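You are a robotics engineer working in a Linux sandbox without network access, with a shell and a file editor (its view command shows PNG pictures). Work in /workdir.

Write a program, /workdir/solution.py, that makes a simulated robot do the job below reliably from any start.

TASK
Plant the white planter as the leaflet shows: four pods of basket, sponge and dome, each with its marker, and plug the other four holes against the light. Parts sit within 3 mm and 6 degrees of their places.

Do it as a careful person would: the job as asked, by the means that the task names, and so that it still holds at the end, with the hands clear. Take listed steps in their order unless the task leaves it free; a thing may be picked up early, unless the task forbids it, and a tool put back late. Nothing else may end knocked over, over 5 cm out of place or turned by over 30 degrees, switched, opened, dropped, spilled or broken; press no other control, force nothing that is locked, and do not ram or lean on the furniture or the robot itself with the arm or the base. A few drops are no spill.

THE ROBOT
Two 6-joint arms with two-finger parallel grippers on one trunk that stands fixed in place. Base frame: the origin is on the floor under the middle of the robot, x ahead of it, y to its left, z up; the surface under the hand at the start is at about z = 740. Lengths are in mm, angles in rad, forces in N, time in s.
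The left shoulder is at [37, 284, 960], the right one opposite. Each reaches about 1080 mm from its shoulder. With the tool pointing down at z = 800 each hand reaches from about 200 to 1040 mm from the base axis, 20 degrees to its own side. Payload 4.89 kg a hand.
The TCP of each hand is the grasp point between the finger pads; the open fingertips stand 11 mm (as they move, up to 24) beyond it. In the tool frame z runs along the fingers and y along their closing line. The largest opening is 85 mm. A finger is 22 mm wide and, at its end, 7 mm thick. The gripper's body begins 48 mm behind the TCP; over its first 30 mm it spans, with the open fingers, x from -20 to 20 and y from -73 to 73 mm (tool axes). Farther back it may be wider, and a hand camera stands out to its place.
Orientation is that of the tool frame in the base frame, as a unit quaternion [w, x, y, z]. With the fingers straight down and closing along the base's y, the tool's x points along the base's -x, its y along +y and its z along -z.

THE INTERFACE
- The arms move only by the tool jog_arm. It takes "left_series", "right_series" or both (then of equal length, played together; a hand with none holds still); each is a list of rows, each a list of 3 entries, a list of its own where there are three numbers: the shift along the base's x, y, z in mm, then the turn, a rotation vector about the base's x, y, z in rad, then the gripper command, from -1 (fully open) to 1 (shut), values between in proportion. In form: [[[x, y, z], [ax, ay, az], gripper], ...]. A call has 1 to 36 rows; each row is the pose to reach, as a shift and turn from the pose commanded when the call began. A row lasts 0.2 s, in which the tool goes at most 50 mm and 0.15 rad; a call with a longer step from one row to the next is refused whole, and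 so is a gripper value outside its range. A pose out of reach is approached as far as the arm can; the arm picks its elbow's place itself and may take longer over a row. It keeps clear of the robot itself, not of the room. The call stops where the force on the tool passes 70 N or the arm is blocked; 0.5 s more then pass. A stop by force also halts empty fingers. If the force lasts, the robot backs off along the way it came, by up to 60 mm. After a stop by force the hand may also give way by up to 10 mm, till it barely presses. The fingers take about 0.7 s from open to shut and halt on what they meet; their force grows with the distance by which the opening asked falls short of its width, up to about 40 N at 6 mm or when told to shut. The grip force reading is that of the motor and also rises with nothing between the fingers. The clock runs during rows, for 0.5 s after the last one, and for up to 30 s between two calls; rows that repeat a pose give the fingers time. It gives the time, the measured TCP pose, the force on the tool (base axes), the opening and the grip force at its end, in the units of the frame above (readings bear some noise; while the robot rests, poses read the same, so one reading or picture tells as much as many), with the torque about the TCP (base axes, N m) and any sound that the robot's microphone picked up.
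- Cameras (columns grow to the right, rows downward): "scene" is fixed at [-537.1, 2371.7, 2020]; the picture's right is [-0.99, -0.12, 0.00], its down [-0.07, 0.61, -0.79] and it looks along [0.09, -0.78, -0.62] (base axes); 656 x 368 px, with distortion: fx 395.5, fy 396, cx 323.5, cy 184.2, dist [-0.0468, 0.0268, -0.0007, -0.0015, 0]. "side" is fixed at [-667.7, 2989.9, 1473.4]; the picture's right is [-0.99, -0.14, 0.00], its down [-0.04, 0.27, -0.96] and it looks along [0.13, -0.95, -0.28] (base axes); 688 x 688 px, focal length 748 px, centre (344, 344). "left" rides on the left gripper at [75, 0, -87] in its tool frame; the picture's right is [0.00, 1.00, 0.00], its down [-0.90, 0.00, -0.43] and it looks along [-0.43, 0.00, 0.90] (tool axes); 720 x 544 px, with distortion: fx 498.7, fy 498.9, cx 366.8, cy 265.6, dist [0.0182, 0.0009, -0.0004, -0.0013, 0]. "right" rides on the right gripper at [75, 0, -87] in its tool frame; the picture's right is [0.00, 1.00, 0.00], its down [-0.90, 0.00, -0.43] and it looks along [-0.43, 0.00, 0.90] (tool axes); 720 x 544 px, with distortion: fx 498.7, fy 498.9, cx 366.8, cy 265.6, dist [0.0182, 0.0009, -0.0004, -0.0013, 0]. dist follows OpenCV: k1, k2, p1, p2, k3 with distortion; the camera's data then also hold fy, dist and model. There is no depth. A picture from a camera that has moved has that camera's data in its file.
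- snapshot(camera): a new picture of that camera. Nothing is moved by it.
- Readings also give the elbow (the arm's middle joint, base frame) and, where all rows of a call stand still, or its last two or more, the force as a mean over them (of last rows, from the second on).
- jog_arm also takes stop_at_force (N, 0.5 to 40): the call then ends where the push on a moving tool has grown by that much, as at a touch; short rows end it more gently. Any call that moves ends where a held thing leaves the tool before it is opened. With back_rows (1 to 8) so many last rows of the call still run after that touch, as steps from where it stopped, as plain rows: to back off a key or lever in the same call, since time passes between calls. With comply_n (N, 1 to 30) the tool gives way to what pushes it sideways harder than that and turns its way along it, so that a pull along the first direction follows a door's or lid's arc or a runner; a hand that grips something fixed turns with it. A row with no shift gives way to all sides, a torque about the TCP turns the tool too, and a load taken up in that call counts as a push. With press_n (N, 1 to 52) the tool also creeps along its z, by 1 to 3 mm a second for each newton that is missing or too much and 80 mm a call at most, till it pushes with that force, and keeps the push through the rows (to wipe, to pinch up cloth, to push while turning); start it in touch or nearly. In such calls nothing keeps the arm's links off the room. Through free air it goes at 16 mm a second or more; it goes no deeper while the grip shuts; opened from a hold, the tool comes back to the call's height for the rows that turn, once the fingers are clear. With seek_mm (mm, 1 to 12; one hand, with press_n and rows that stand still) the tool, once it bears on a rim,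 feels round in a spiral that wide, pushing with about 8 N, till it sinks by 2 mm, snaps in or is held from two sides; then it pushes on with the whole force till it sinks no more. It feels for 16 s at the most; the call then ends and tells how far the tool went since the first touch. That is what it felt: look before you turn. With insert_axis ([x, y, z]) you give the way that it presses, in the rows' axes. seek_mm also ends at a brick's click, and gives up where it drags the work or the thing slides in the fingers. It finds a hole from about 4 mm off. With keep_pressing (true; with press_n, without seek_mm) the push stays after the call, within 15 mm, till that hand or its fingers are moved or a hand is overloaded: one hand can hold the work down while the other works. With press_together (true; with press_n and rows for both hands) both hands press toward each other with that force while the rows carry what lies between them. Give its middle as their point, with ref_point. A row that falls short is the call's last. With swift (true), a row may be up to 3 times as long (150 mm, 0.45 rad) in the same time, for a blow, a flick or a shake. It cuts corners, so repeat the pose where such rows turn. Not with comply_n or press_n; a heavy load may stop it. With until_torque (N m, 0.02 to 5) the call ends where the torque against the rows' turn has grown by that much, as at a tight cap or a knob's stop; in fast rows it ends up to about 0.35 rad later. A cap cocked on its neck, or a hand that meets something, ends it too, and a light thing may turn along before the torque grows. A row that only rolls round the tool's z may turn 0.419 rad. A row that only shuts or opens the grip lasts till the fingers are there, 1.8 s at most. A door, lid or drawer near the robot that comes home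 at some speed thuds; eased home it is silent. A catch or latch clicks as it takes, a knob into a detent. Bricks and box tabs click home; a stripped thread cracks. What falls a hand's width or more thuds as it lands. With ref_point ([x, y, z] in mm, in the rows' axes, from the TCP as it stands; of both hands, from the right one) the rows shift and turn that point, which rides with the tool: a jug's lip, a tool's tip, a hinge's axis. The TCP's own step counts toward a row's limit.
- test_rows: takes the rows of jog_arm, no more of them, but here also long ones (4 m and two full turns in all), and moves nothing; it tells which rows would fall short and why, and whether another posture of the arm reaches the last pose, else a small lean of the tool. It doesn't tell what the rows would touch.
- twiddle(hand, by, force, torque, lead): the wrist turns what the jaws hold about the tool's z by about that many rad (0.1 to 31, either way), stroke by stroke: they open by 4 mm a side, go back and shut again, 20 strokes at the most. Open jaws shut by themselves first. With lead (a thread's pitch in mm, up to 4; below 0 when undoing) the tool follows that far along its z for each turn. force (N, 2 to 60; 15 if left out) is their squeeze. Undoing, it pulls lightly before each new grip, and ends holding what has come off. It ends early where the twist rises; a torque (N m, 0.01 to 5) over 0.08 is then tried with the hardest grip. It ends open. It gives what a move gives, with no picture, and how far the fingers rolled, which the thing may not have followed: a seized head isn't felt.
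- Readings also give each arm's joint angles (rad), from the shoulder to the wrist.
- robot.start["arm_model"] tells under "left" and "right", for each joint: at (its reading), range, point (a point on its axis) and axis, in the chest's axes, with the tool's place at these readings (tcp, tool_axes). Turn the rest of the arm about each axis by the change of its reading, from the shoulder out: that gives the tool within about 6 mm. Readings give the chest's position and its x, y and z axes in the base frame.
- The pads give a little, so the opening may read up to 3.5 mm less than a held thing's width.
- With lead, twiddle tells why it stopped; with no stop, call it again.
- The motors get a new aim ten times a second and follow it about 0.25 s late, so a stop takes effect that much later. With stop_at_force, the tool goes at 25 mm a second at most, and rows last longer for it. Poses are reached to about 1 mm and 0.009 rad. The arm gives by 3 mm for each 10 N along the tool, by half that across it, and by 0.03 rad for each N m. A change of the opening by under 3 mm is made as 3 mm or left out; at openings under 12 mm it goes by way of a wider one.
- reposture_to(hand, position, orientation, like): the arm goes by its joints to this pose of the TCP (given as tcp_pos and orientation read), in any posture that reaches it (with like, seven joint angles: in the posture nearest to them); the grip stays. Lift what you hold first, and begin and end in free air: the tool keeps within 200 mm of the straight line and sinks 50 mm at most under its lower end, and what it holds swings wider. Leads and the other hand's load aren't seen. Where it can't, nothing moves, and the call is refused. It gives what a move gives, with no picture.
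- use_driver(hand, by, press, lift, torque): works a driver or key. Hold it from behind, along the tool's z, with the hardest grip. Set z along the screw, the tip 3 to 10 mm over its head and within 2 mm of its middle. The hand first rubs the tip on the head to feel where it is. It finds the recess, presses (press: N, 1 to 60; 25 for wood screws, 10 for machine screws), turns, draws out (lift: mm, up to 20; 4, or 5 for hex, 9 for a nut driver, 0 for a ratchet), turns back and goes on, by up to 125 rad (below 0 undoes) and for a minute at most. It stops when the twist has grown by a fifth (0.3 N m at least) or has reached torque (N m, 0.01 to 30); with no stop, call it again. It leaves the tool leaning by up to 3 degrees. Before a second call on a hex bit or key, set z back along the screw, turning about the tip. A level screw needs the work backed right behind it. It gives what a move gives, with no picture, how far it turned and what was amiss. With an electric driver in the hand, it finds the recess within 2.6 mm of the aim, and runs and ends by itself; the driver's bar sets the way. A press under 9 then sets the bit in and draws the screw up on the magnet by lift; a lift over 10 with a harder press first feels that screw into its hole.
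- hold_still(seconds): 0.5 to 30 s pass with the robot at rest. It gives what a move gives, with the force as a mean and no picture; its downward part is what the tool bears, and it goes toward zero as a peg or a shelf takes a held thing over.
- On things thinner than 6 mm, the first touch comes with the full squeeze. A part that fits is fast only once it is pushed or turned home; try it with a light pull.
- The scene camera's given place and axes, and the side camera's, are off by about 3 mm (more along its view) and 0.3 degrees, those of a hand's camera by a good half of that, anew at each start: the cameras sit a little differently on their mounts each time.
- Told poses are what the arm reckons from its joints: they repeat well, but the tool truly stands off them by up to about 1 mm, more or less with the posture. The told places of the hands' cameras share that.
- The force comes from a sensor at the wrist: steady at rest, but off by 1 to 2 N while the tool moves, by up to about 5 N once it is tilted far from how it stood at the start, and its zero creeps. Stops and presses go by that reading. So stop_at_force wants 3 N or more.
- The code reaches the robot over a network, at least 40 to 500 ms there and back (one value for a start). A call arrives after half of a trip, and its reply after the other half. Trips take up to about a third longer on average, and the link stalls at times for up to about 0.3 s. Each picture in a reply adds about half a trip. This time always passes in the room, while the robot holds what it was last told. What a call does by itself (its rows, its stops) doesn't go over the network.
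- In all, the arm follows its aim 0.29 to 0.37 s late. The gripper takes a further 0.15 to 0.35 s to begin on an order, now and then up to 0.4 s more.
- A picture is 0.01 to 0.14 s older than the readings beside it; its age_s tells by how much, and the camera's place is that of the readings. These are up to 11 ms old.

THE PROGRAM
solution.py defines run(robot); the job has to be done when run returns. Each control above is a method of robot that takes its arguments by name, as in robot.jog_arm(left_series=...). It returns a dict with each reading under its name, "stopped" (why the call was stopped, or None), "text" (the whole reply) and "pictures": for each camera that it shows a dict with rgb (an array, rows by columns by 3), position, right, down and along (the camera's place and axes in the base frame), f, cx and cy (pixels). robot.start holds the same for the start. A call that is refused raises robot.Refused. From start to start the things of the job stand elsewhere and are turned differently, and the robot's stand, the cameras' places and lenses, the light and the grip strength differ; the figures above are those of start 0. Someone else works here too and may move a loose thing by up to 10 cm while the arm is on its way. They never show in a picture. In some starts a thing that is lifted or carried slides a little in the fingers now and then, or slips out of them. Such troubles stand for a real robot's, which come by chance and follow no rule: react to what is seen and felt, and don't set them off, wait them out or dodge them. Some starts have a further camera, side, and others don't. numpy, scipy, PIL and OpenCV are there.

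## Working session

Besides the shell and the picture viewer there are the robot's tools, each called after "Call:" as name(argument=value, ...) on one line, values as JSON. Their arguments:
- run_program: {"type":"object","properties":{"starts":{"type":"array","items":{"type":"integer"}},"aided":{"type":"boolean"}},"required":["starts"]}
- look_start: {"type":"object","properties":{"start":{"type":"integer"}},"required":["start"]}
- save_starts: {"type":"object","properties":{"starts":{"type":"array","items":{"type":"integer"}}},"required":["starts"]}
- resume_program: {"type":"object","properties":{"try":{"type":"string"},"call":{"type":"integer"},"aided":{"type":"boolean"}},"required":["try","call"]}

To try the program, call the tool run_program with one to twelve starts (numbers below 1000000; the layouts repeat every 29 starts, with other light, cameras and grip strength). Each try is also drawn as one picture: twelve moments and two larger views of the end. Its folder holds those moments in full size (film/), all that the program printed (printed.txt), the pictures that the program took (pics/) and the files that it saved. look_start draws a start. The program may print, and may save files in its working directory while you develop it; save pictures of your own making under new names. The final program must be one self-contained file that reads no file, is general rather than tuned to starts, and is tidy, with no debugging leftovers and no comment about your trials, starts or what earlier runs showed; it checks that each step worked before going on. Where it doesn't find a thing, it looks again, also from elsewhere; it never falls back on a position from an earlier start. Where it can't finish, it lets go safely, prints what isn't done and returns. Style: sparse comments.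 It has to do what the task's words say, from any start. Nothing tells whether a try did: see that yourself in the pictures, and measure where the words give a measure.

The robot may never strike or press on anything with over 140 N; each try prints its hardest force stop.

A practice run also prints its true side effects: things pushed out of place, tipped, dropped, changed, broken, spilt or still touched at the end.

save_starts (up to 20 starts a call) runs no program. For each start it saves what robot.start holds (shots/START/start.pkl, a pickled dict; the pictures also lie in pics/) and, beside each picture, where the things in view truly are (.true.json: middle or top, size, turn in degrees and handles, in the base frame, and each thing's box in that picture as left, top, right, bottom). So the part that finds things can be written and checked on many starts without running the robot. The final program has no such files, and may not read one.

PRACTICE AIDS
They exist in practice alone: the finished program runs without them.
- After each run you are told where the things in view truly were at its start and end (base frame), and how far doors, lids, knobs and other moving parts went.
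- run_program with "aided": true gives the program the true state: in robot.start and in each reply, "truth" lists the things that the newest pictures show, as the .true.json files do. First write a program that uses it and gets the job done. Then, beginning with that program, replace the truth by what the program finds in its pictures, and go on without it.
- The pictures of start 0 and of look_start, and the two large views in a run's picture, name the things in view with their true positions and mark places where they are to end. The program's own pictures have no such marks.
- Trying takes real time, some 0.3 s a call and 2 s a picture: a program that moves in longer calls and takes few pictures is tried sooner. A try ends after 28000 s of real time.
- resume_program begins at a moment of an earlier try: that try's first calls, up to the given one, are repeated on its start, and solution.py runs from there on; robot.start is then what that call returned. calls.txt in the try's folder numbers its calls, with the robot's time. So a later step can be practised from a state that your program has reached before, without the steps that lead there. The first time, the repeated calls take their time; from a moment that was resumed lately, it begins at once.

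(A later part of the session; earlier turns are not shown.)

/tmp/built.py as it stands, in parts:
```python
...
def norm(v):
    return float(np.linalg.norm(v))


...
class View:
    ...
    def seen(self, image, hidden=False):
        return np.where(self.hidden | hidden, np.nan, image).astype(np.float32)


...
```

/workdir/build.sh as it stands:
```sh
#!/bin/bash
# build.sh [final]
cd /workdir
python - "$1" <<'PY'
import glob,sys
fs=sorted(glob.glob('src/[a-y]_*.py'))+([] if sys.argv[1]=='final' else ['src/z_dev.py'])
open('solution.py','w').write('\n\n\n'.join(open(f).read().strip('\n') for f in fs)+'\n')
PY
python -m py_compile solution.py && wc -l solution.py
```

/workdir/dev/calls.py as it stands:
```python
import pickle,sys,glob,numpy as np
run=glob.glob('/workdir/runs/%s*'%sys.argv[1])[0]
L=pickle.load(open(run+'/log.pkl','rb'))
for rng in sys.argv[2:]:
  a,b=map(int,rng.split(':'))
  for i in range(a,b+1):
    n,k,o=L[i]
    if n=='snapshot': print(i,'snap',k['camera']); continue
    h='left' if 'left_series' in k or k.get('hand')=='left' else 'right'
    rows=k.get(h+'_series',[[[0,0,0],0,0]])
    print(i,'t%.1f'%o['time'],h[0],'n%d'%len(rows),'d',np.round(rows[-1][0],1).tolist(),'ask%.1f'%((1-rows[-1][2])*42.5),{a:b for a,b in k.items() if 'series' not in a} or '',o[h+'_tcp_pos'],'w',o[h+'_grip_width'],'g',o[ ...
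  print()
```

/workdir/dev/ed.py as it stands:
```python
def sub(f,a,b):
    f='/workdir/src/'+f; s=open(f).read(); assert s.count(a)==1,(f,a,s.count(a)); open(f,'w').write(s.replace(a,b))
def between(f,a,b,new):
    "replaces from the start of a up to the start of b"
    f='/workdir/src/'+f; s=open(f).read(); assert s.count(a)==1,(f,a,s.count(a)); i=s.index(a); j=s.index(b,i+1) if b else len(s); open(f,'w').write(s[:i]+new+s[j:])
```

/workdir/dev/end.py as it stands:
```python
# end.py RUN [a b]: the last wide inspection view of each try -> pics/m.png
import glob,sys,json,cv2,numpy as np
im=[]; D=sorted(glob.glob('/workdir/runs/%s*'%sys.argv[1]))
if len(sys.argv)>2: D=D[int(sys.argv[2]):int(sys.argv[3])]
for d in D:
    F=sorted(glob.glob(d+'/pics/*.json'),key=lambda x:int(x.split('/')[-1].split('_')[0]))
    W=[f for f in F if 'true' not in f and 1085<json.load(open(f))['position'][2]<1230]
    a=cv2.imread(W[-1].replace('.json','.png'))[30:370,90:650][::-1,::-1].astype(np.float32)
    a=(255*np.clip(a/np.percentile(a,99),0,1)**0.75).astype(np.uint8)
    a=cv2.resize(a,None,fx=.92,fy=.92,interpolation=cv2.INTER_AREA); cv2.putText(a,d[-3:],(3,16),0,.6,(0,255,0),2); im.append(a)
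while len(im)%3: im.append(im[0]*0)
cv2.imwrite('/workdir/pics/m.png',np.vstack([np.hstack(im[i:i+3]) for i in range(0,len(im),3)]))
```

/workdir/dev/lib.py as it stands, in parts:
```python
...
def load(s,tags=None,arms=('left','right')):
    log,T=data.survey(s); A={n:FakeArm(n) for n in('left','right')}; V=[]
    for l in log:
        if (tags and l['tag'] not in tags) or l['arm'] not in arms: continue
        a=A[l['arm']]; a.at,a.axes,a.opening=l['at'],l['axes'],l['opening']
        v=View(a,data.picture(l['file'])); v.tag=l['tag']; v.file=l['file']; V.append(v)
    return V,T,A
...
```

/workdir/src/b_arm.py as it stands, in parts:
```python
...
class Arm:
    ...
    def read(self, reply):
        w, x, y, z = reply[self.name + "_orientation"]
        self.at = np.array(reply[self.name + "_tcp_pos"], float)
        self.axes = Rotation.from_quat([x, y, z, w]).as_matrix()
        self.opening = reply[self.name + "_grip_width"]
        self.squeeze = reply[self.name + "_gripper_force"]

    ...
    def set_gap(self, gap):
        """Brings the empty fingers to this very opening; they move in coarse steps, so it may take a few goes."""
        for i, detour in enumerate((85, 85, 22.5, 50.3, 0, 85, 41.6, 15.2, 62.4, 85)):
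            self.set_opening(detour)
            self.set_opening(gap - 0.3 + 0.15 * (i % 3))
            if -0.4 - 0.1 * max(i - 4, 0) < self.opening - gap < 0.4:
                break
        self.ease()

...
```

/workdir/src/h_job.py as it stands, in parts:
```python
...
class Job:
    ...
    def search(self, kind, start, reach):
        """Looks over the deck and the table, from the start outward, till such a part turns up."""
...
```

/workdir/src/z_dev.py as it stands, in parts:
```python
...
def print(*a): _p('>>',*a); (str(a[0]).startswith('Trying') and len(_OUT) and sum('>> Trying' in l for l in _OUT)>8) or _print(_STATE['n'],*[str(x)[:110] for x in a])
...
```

```bash
cd /workdir; python dev/sum.py 042 | grep -v "marker . False" | grep -v "end real" | cut -c1-140 | head -90; python dev/end.py 042
```

```text
== 042_start174
[347 759] examine plug [766.4, -316.9, 759.0] t0 az0 m0.11 
[347 759] plan c2.1 w3 open14 tool tilt 10 lean 10 twist -11 site 6 1.4s
[350 767] >> Trying again: the plug is no longer where it was
[366 800] look_around right [ 767. -316.  759.] NEW plug(778,-252 t0 m0.06)
[366 800] searched plug [ 767. -316.  759.] 230 lacking 0
== 042_start175
== 042_start176
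[472 1162] look_around right [ 588. -104.  832.] NEW mint(586,-102 t0 m0.30)
   (1 looks, nothing new)
   (1 looks, nothing new)
== 042_start177
== 042_start178
[98 233] examine basket [730.8, 172.3, 764.0] t0 az0 m0.14 
[98 233] plan c0.7 w41.5 open56 tool tilt 0 lean 0 twist 24 site 4 0.9s
[101 241] >> Trying again: the basket is no longer where it was
[115 274] look_around left [731. 171. 764.] NEW bask(687,138 t0 m0.07)
[115 274] searched basket [731. 171. 764.] 230 lacking 0
== 042_start179
[230 525] examine dome [766.8, -244.1, 765.0] t0 az0 m0.04 
[230 525] plan c0.2 w32.4 open32 tool tilt 0 lean 0 twist -3 site 3 1.0s
[233 534] >> Trying again: the dome is no longer where it was
[248 573] look_around right [ 766. -245.  765.] NEW dome(689,-238 t0 m0.07)
[248 573] searched dome [ 766. -245.  765.] 230 lacking 0
[327 747] in_place dome 7 False 0.33 
[331 755] in_place dome 7 False 0.3 
[337 767] look_around right [758. -26. 832.] NEW dome(757,-25 t165 m0.51)
== 042_start180
[134 310] >> Trying again: the sponge slipped out of the fingers
[141 324] look_around left [531. 245. 845.] NEW spon(505,318 t70 m0.26)
[141 324] searched sponge [531. 245. 845.] 230 lacking 0
[353 838]    stopped: it sank and bears again, or is held fro
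== 042_start181
[271 676] plan c0.2 w32.4 open32 tool tilt 0 lean 0 twist 1 site 3 1.2s
[276 690]    stopped: the force on the tool changed by as mu
[276 690] >> Trying again: the fingers met something on the way to the dome
[282 703] searched dome [ 656. -298.  765.] 230 lacking 0
[309 768] examine plug [418.2, -381.5, 759.0] t0 az0 m0.17 
[309 768] plan c0.8 w3 open24 tool tilt 0 lean 0 twist -53 site 1 1.3s
[312 778] >> Trying again: the plug is no longer where it was
[327 815] look_around right [ 418. -382.  759.] NEW plug(440,-309 t0 m0.05)
[327 815] searched plug [ 418. -382.  759.] 230 lacking 0
[361 904] >> Trying again: the plug slipped out of the fingers
   (1 looks, nothing new)
[367 915] searched plug [ 513. -371.  793.] 230 lacking 0
[414 1038] >> Trying again: the plug slipped out of the fingers
   (1 looks, nothing new)
[422 1055] searched plug [ 656. -370.  800.] 230 lacking 0
== 042_start183
== 042_start184
== 042_start185
== 042_start186
[284 678] plan c0.2 w32.4 open32 tool tilt 0 lean 0 twist -4 site 3 1.0s
[289 691]    stopped: the force on the tool changed by as mu
[289 691] >> Trying again: the fingers met something on the way to the dome
[295 704] searched dome [ 666. -244.  765.] 230 lacking 0
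[353 846] >> Trying again: the plug slipped out of the fingers
[360 862] look_around right [ 502. -186.  924.] NEW plug(486,-255 t0 m0.05)
[360 862] searched plug [ 502. -186.  924.] 230 lacking 0
[373 896] >> Trying again: the plug slipped out of the fingers
   (1 looks, nothing new)
[379 907] searched plug [ 487. -255.  840.] 230 lacking 0
```

View /workdir/pics/m.png

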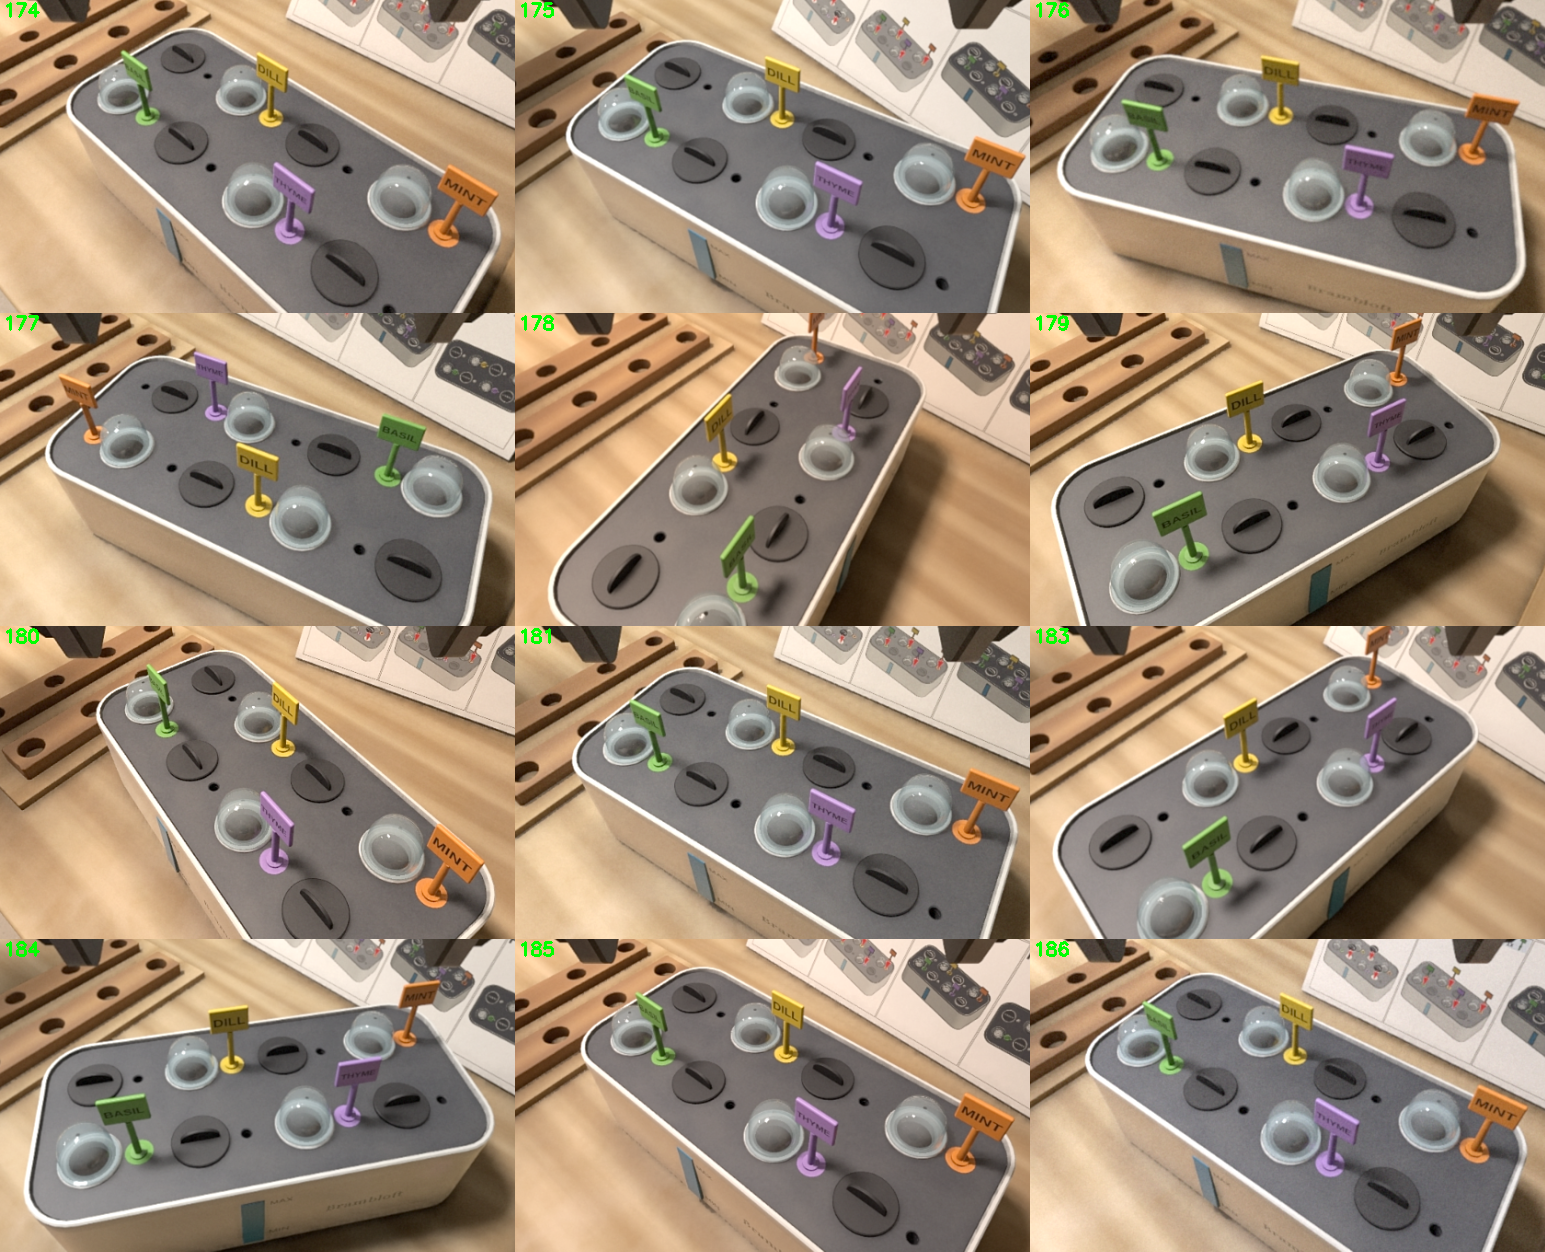

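```bash
cd /workdir; for r in "042_start181 272:277" "042_start186 285:290"; do python dev/calls.py $r | cut -c1-150; done; python - <<'E'
import pickle,glob,numpy as np
rows=[]
for d in sorted(glob.glob('/workdir/runs/04[012]*')):
    L=pickle.load(open(d+'/log.pkl','rb'))
    for i,(n,k,o) in enumerate(L):
        if n=='jog_arm' and k.get('stop_at_force')==8:
            h='left' if 'left_series' in k else 'right'; p=L[i-1][2]
            rows.append((p[h+'_grip_width'],o[h+'_grip_width'],o[h+'_gripper_force'],round(np.linalg.norm(o[h+'_force']),1),bool(o['stopped']),d[-3:],i))
import collections
by=collections.defaultdict(list)
for r in rows: by[r[0]].append(r)
for w in sorted(by):
    R=by[w]; print(w,len(R),'stopped',[(r[5],r[6]) for r in R if r[4]],'grip',np.percentile([r[2] for r in R],[0,50,100]).round(1),'F',np.percentile([r[3] for r in R],[50,100]).round(1))
E
```

```text
272 t680.4 r n2 d [0.0, 0.0, 0.0] ask32.1  [649.6, -262.7, 862.0] w 32.0 g 0.2 F [-0.6, 0.2, 0.0]  
273 t685.2 r n19 d [6.2, -34.4, -38.7] ask33.1  [655.6, -297.1, 822.8] w 32.0 g 0.0 F [0.0, 0.3, 0.4]  
274 snap right
275 t687.4 r n4 d [0.2, -0.1, -19.6] ask33.1  [656.0, -297.0, 803.6] w 32.0 g 0.2 F [-0.5, -0.2, 0.1]  
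276 t690.3 r n12 d [-0.2, -0.2, -20.4] ask33.1 {'stop_at_force': 8} [656.3, -297.1, 789.4] w 32.8 g 2.5 F [-0.1, -0.1, -0.4] stopped in row 11 (right 
277 t692.1 r n2 d [0.0, 0.0, 0.0] ask42.8  [656.2, -297.1, 789.6] w 42.8 g 0.0 F [0.1, -0.1, -0.1]  

285 t682.6 r n2 d [0.0, 0.0, 0.0] ask32.1  [649.2, -274.3, 862.5] w 32.0 g 0.1 F [-0.5, -0.1, -3.6]  
286 t686.5 r n15 d [17.7, 30.3, -39.1] ask33.1  [666.6, -244.2, 823.0] w 32.0 g 0.1 F [0.2, -0.4, -0.2]  
287 snap right
288 t688.6 r n4 d [0.2, 0.0, -19.8] ask33.1  [666.6, -244.4, 803.1] w 32.0 g 0.0 F [0.4, 0.0, -0.2]  
289 t691.4 r n11 d [0.2, 0.2, -19.9] ask33.1 {'stop_at_force': 8} [667.0, -244.0, 790.3] w 32.8 g 1.5 F [0.7, -0.1, -0.1] stopped in row 10 (right han
290 t693.1 r n2 d [0.0, 0.0, 0.0] ask42.8  [666.9, -244.0, 790.4] w 43.5 g 0.1 F [0.7, -0.1, -0.3]  

31.8 3 stopped [] grip [1.7 2.4 2.4] F [2.3 3.9]
31.9 3 stopped [('163', 285)] grip [2.4 2.5 3. ] F [3.9 4.1]
32.0 32 stopped [('164', 273), ('181', 276), ('186', 289)] grip [0.8 2.1 3.3] F [2.9 5.1]
32.3 16 stopped [('183', 281)] grip [0.7 2.  2.6] F [3.1 4.8]
32.4 14 stopped [] grip [1.1 1.8 2.5] F [3.  4.4]
32.5 42 stopped [('171', 261)] grip [0.6 1.8 2.9] F [2.6 4.1]
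32.6 7 stopped [] grip [0.8 1.4 2.4] F [2.4 3.1]
32.7 3 stopped [] grip [1.3 1.6 2.1] F [2.8 3.8]
32.8 17 stopped [] grip [0.6 1.6 2.5] F [1.7 5.2]
```

```bash
cd /workdir; python - <<'E'
import glob,re
for d in sorted(glob.glob('/workdir/runs/04[012]*')):
    L=open(d+'/dev.txt').read().split('\n'); cur=None; rec=[]
    for i,l in enumerate(L):
        if 'examine dome' in l: cur={'t':int(re.search(r' t(\d+)',l)[1])}
        elif 'examine' in l: cur=None
        elif cur is not None and '] plan c' in l:
            m=re.search(r'w([\d.]+) .*tool tilt (\d+) lean (\d+).* site (\w+)',l); cur.update(w=m[1],tt=m[2],lean=int(m[3]),site=m[4])
        elif cur is not None and '] held' in l: cur['held']=l.split('held')[1][:26]
        elif cur is not None and 'release dome' in l and cur.get('site','None')!='None':
            nxt=[x for x in L[i:] if 'in_place dome %s'%cur['site'] in x and 'in_place' in x]
            nxt=[x for j,x in enumerate(L[i:]) if 'in_place dome %s'%cur['site'] in x and 'deck' in ' '.join(L[i+j-5:i+j])]
            if cur['lean']>0 or cur['t']>8: print(d[-3:],l.split(']')[0],cur,l.split(' F ')[1],nxt[0].split()[-2:] if nxt else None)
E
```

```text
149 [255 605 {'t': 27, 'w': '32.4', 'tt': '17', 'lean': 10, 'site': '3', 'held': ' [ 0.  0. -0.] rot0.0 '} [0.2, -0.4, 1.0] w32.6 ['True', '0.96']
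149 [275 653 {'t': 36, 'w': '32.4', 'tt': '6', 'lean': 30, 'site': '7', 'held': ' [0. 0. 0.] rot0.0 '} [-1.8, -2.2, 0.3] w32.6 ['True', '0.89']
150 [266 573 {'t': 28, 'w': '32.4', 'tt': '8', 'lean': 20, 'site': '4', 'held': ' [-0. -0.  0.] rot0.0 '} [-0.7, -0.1, 0.6] w32.8 ['True', '0.92']
150 [289 622 {'t': 36, 'w': '32.4', 'tt': '6', 'lean': 30, 'site': '7', 'held': ' [-0. -0.  0.] rot0.0 '} [-1.2, 0.0, 1.1] w33.1 ['True', '0.83']
154 [260 568 {'t': 7, 'w': '32.4', 'tt': '3', 'lean': 10, 'site': '0', 'held': ' [ 0.  0. -0.] rot0.0 '} [-0.4, -0.7, 1.7] w33.2 ['True', '0.9']
154 [298 648 {'t': 40, 'w': '32.4', 'tt': '10', 'lean': 30, 'site': '3', 'held': ' [0. 0. 0.] rot0.0 '} [0.3, -1.8, -0.4] w33.2 ['True', '0.88']
154 [319 694 {'t': 39, 'w': '32.4', 'tt': '9', 'lean': 30, 'site': '7', 'held': ' [ 0.  0. -0.] rot0.0 '} [0.6, -2.5, -0.7] w33.2 ['True', '0.85']
161 [266 638 {'t': 9, 'w': '32.4', 'tt': '9', 'lean': 0, 'site': '7', 'held': ' [ 0. -0.  0.] rot0.0 '} [0.3, 0.5, 0.2] w33.2 ['True', '0.81']
163 [307 682 {'t': 28, 'w': '32.4', 'tt': '2', 'lean': 30, 'site': '3', 'held': ' [ 0.  0. -0.] rot0.0 '} [0.2, 1.1, 1.3] w33.2 ['True', '0.94']
164 [301 709 {'t': 9, 'w': '32.4', 'tt': '9', 'lean': 0, 'site': '4', 'held': ' [-0. -0. -0.] rot0.0 '} [-0.4, 0.1, 1.3] w32.8 ['True', '0.91']
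165 [256 584 {'t': 0, 'w': '32.4', 'tt': '10', 'lean': 10, 'site': '0', 'held': ' [-0.  0. -0.] rot0.0 '} [-0.6, 0.3, -0.6] w33.2 ['True', '0.96']
165 [333 752 {'t': 38, 'w': '32.4', 'tt': '8', 'lean': 30, 'site': '7', 'held': ' [0. 0. 0.] rot0.0 '} [1.0, 0.9, 0.7] w33.2 ['True', '0.92']
166 [277 619 {'t': 26, 'w': '32.4', 'tt': '4', 'lean': 30, 'site': '3', 'held': ' [-0. -0.  0.] rot0.0 '} [0.4, 1.1, 2.4] w33.2 ['False', '0.52']
166 [314 726 {'t': 11, 'w': '32.4', 'tt': '11', 'lean': 0, 'site': '3', 'held': ' [-0.  0. -0.] rot0.0 '} [0.1, 0.0, 0.6] w33.5 ['True', '0.96']
169 [290 628 {'t': 28, 'w': '32.4', 'tt': '2', 'lean': 30, 'site': '3', 'held': ' [0. 0. 0.] rot0.0 '} [0.7, -1.2, 0.5] w33.1 ['True', '1.0']
170 [306 755 {'t': 28, 'w': '32.4', 'tt': '8', 'lean': 20, 'site': '0', 'held': ' [-0. -0.  0.] rot0.0 '} [0.7, 0.3, -0.2] w32.8 ['True', '0.81']
172 [273 606 {'t': 37, 'w': '32.4', 'tt': '7', 'lean': 30, 'site': '3', 'held': ' [ 0.  0. -0.] rot0.0 '} [0.1, 0.0, 0.9] w32.8 ['True', '0.88']
173 [281 668 {'t': 31, 'w': '32.4', 'tt': '1', 'lean': 30, 'site': '4', 'held': ' [-0.  0.  0.] rot0.0 '} [1.2, 0.8, 1.7] w33.1 ['False', '0.57']
173 [320 796 {'t': 10, 'w': '32.4', 'tt': '10', 'lean': 0, 'site': '4', 'held': ' [ 0. -0. -0.] rot0.0 '} [0.3, -0.4, 1.7] w32.8 ['True', '0.91']
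175 [306 717 {'t': 28, 'w': '32.4', 'tt': '18', 'lean': 10, 'site': '3', 'held': ' [0. 0. 0.] rot0.0 '} [0.5, -1.9, 0.3] w33.3 ['True', '0.93']
176 [221 554 {'t': 0, 'w': '32.4', 'tt': '10', 'lean': 10, 'site': '4', 'held': ' [-0.3  0.3  2.6] rot0.4 '} [-0.6, -0.4, 1.4] w33.2 ['True', '0.93']
178 [277 656 {'t': 27, 'w': '32.4', 'tt': '17', 'lean': 10, 'site': '3', 'held': ' [ 0.  0. -0.] rot0.0 '} [0.6, -0.6, 1.2] w32.8 ['True', '0.97']
178 [297 705 {'t': 35, 'w': '32.4', 'tt': '5', 'lean': 30, 'site': '7', 'held': ' [ 0.  0. -0.] rot0.0 '} [0.5, -0.1, 0.0] w32.8 ['True', '0.91']
179 [298 682 {'t': 29, 'w': '32.4', 'tt': '9', 'lean': 20, 'site': '4', 'held': ' [0. 0. 0.] rot0.0 '} [-0.2, 0.1, 0.9] w33.2 ['True', '0.84']
179 [321 735 {'t': 37, 'w': '32.4', 'tt': '7', 'lean': 30, 'site': '7', 'held': ' [ 0. -0. -0.] rot0.0 '} [-0.6, -0.5, 3.8] w32.8 ['False', '0.33']
179 [358 852 {'t': 12, 'w': '32.4', 'tt': '12', 'lean': 0, 'site': '7', 'held': ' [-0. -0. -0.] rot0.0 '} [0.4, 0.4, 0.9] w32.8 ['True', '0.86']
183 [270 605 {'t': 7, 'w': '32.4', 'tt': '3', 'lean': 10, 'site': '0', 'held': ' [-0.  0. -0.] rot0.0 '} [0.3, 0.2, 0.3] w33.2 ['True', '0.86']
183 [309 688 {'t': 39, 'w': '32.4', 'tt': '9', 'lean': 30, 'site': '3', 'held': ' [ 0.  0. -0.] rot0.0 '} [1.0, -0.4, -0.7] w33.2 ['True', '0.91']
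183 [332 740 {'t': 38, 'w': '32.4', 'tt': '8', 'lean': 30, 'site': '7', 'held': ' [ 0.  0. -0.] rot0.0 '} [0.6, 0.0, 0.2] w33.2 ['True', '0.83']
```

```bash
cd /workdir; python - <<'E'
import pickle,glob,collections,numpy as np
T=collections.defaultdict(list); n=0
for f in sorted(glob.glob('runs/0[23]*/log.pkl')):
    try: L=pickle.load(open(f,'rb'))
    except Exception: continue
    tr=[o['truth'] for _,k,o in L if o.get('truth')]
    if len(L)<400 or not tr: continue
    n+=1; seen={}
    for t in tr[-12:]:
        for q in (t['things'] if isinstance(t,dict) else t):
            if q['centre'][2]>800 and 'leaflet' not in q['name'] and 'tilt' in q: seen[(q['name'],round(q['centre'][0]/20),round(q['centre'][1]/20))]=q
    for q in seen.values(): T[q['name'].split()[-1]].append((q['tilt'],q['centre'][2]))
print(n)
for k,v in T.items(): print(k,len(v),collections.Counter(round(a) for a,b in v).most_common(8),collections.Counter(round(b) for a,b in v).most_common(4))
E
```

```text
9
basket 30 [(0, 29), (77, 1)] [(810, 28), (819, 1), (847, 1)]
sponge 24 [(0, 24)] [(807, 24)]
dome 24 [(0, 23), (148, 1)] [(844, 23), (839, 1)]
marker 25 [(0, 24), (94, 1)] [(847, 24), (837, 1)]
plug 25 [(0, 25)] [(835, 25)]
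```

```bash
cd /workdir; python - <<'E'
import pickle,glob,collections,json
C=collections.Counter()
for f in sorted(glob.glob('runs/0[23]*/log.pkl')):
    try: L=pickle.load(open(f,'rb'))
    except Exception: continue
    for _,k,o in L:
        t=o.get('truth')
        if t:
            for q in (t['things'] if isinstance(t,dict) else t):
                if 'tilt' in q: C[q['tilt']]+=1; last=q
print(sorted(C.items())[:14]); print(last)
E
grep -h "examine" runs/02[3-8]*/dev.txt | grep -E " t[3-9] | t1[0-2] " | cut -c1-130 | head
```

```text
[(0, 168829), (1, 294), (2, 86), (3, 37), (4, 16), (5, 521), (6, 2), (7, 121), (8, 21), (9, 7), (11, 19), (12, 5), (13, 30), (14, 120)]
{'name': 'pod dome', 'centre': [601.0, -44.0, 844.0], 'size': [39.0, 39.0, 32.0], 'yaw': -135.0, 'tilt': 0, 'foot_top_z': [828.0, 860.0]}
[524 1186] examine plug [545.9, -243.8, 751.6] t0 az0 m0.10  | true d[0.9, 0.2, 0.6] t5 y-129
[328 796] examine plug [530.1, -315.1, 759.6] t84 az-172 m0.06  | true d[-13.9, -6.1, 8.6] t5 y-63
[407 989] examine plug [530.4, -315.1, 759.6] t84 az-173 m0.07  | true d[-13.6, -6.1, 8.6] t5 y-63
[426 1030] examine plug [544.9, -310.0, 751.6] t0 az0 m0.18  | true d[0.9, -1.0, 0.6] t5 y-63
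[1422 3370] examine plug [635.1, 54.3, 835.9] t3 az130 m0.10 
[1441 3421] examine plug [635.1, 54.5, 835.9] t3 az119 m0.11 
[1462 3476] examine plug [634.7, 54.1, 836.0] t3 az135 m0.12 
[1483 3530] examine plug [635.1, 54.5, 835.7] t3 az132 m0.10 
[1623 3870] examine plug [575.2, -20.9, 845.4] t3 az136 m0.14 
```

```bash
cd /workdir/dev; python - <<'E'
from ed import *
sub('b_arm.py','if -0.4 - 0.1 * max(i - 4, 0) < self.opening - gap < 0.4:','if -0.25 - 0.1 * max(i - 4, 0) < self.opening - gap < 0.45:')
E
cd ..; python - <<'E'
import pickle,glob,collections
# how the presets come out, go by go
C=collections.defaultdict(collections.Counter)
for d in sorted(glob.glob('/workdir/runs/04[012]*')):
    L=pickle.load(open(d+'/log.pkl','rb')); seq=[]
    for i,(n,k,o) in enumerate(L):
        if n=='jog_arm' and 'right_series' in k and len(k['right_series'])==2:
            ask=round((1-k['right_series'][-1][2])*42.5,2)
            if 32<ask<32.5: seq.append(o['right_grip_width'])
        elif seq: 
            for j,w in enumerate(seq): C[j][w]+=1
            seq=[]
for j in C: print(j,sorted(C[j].items()))
E
```

```text
0 [(31.5, 5), (31.6, 5), (31.7, 3), (31.8, 9), (31.9, 22), (32.0, 29), (32.3, 14), (32.4, 13), (32.5, 24), (32.7, 2), (32.8, 8), (32.9, 4)]
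1 [(31.6, 1), (31.8, 5), (31.9, 10), (32.0, 3), (32.3, 2), (32.4, 2), (32.5, 10), (32.6, 4), (32.7, 1), (32.8, 5), (32.9, 5)]
2 [(31.8, 3), (31.9, 8), (32.8, 1), (32.9, 9)]
3 [(31.6, 2), (31.8, 6), (31.9, 10), (32.9, 2)]
4 [(31.8, 8), (31.9, 12)]
5 [(31.9, 2), (32.3, 1), (32.5, 6), (32.6, 3), (32.8, 3), (32.9, 5)]
6 [(31.5, 1), (31.6, 1), (31.9, 3), (32.9, 2)]
7 [(31.5, 1), (32.9, 3)]
8 [(32.9, 4)]
9 [(31.8, 2), (32.5, 2)]
```

```bash
cd /workdir; ./build.sh
```

```text
2055 solution.py
```

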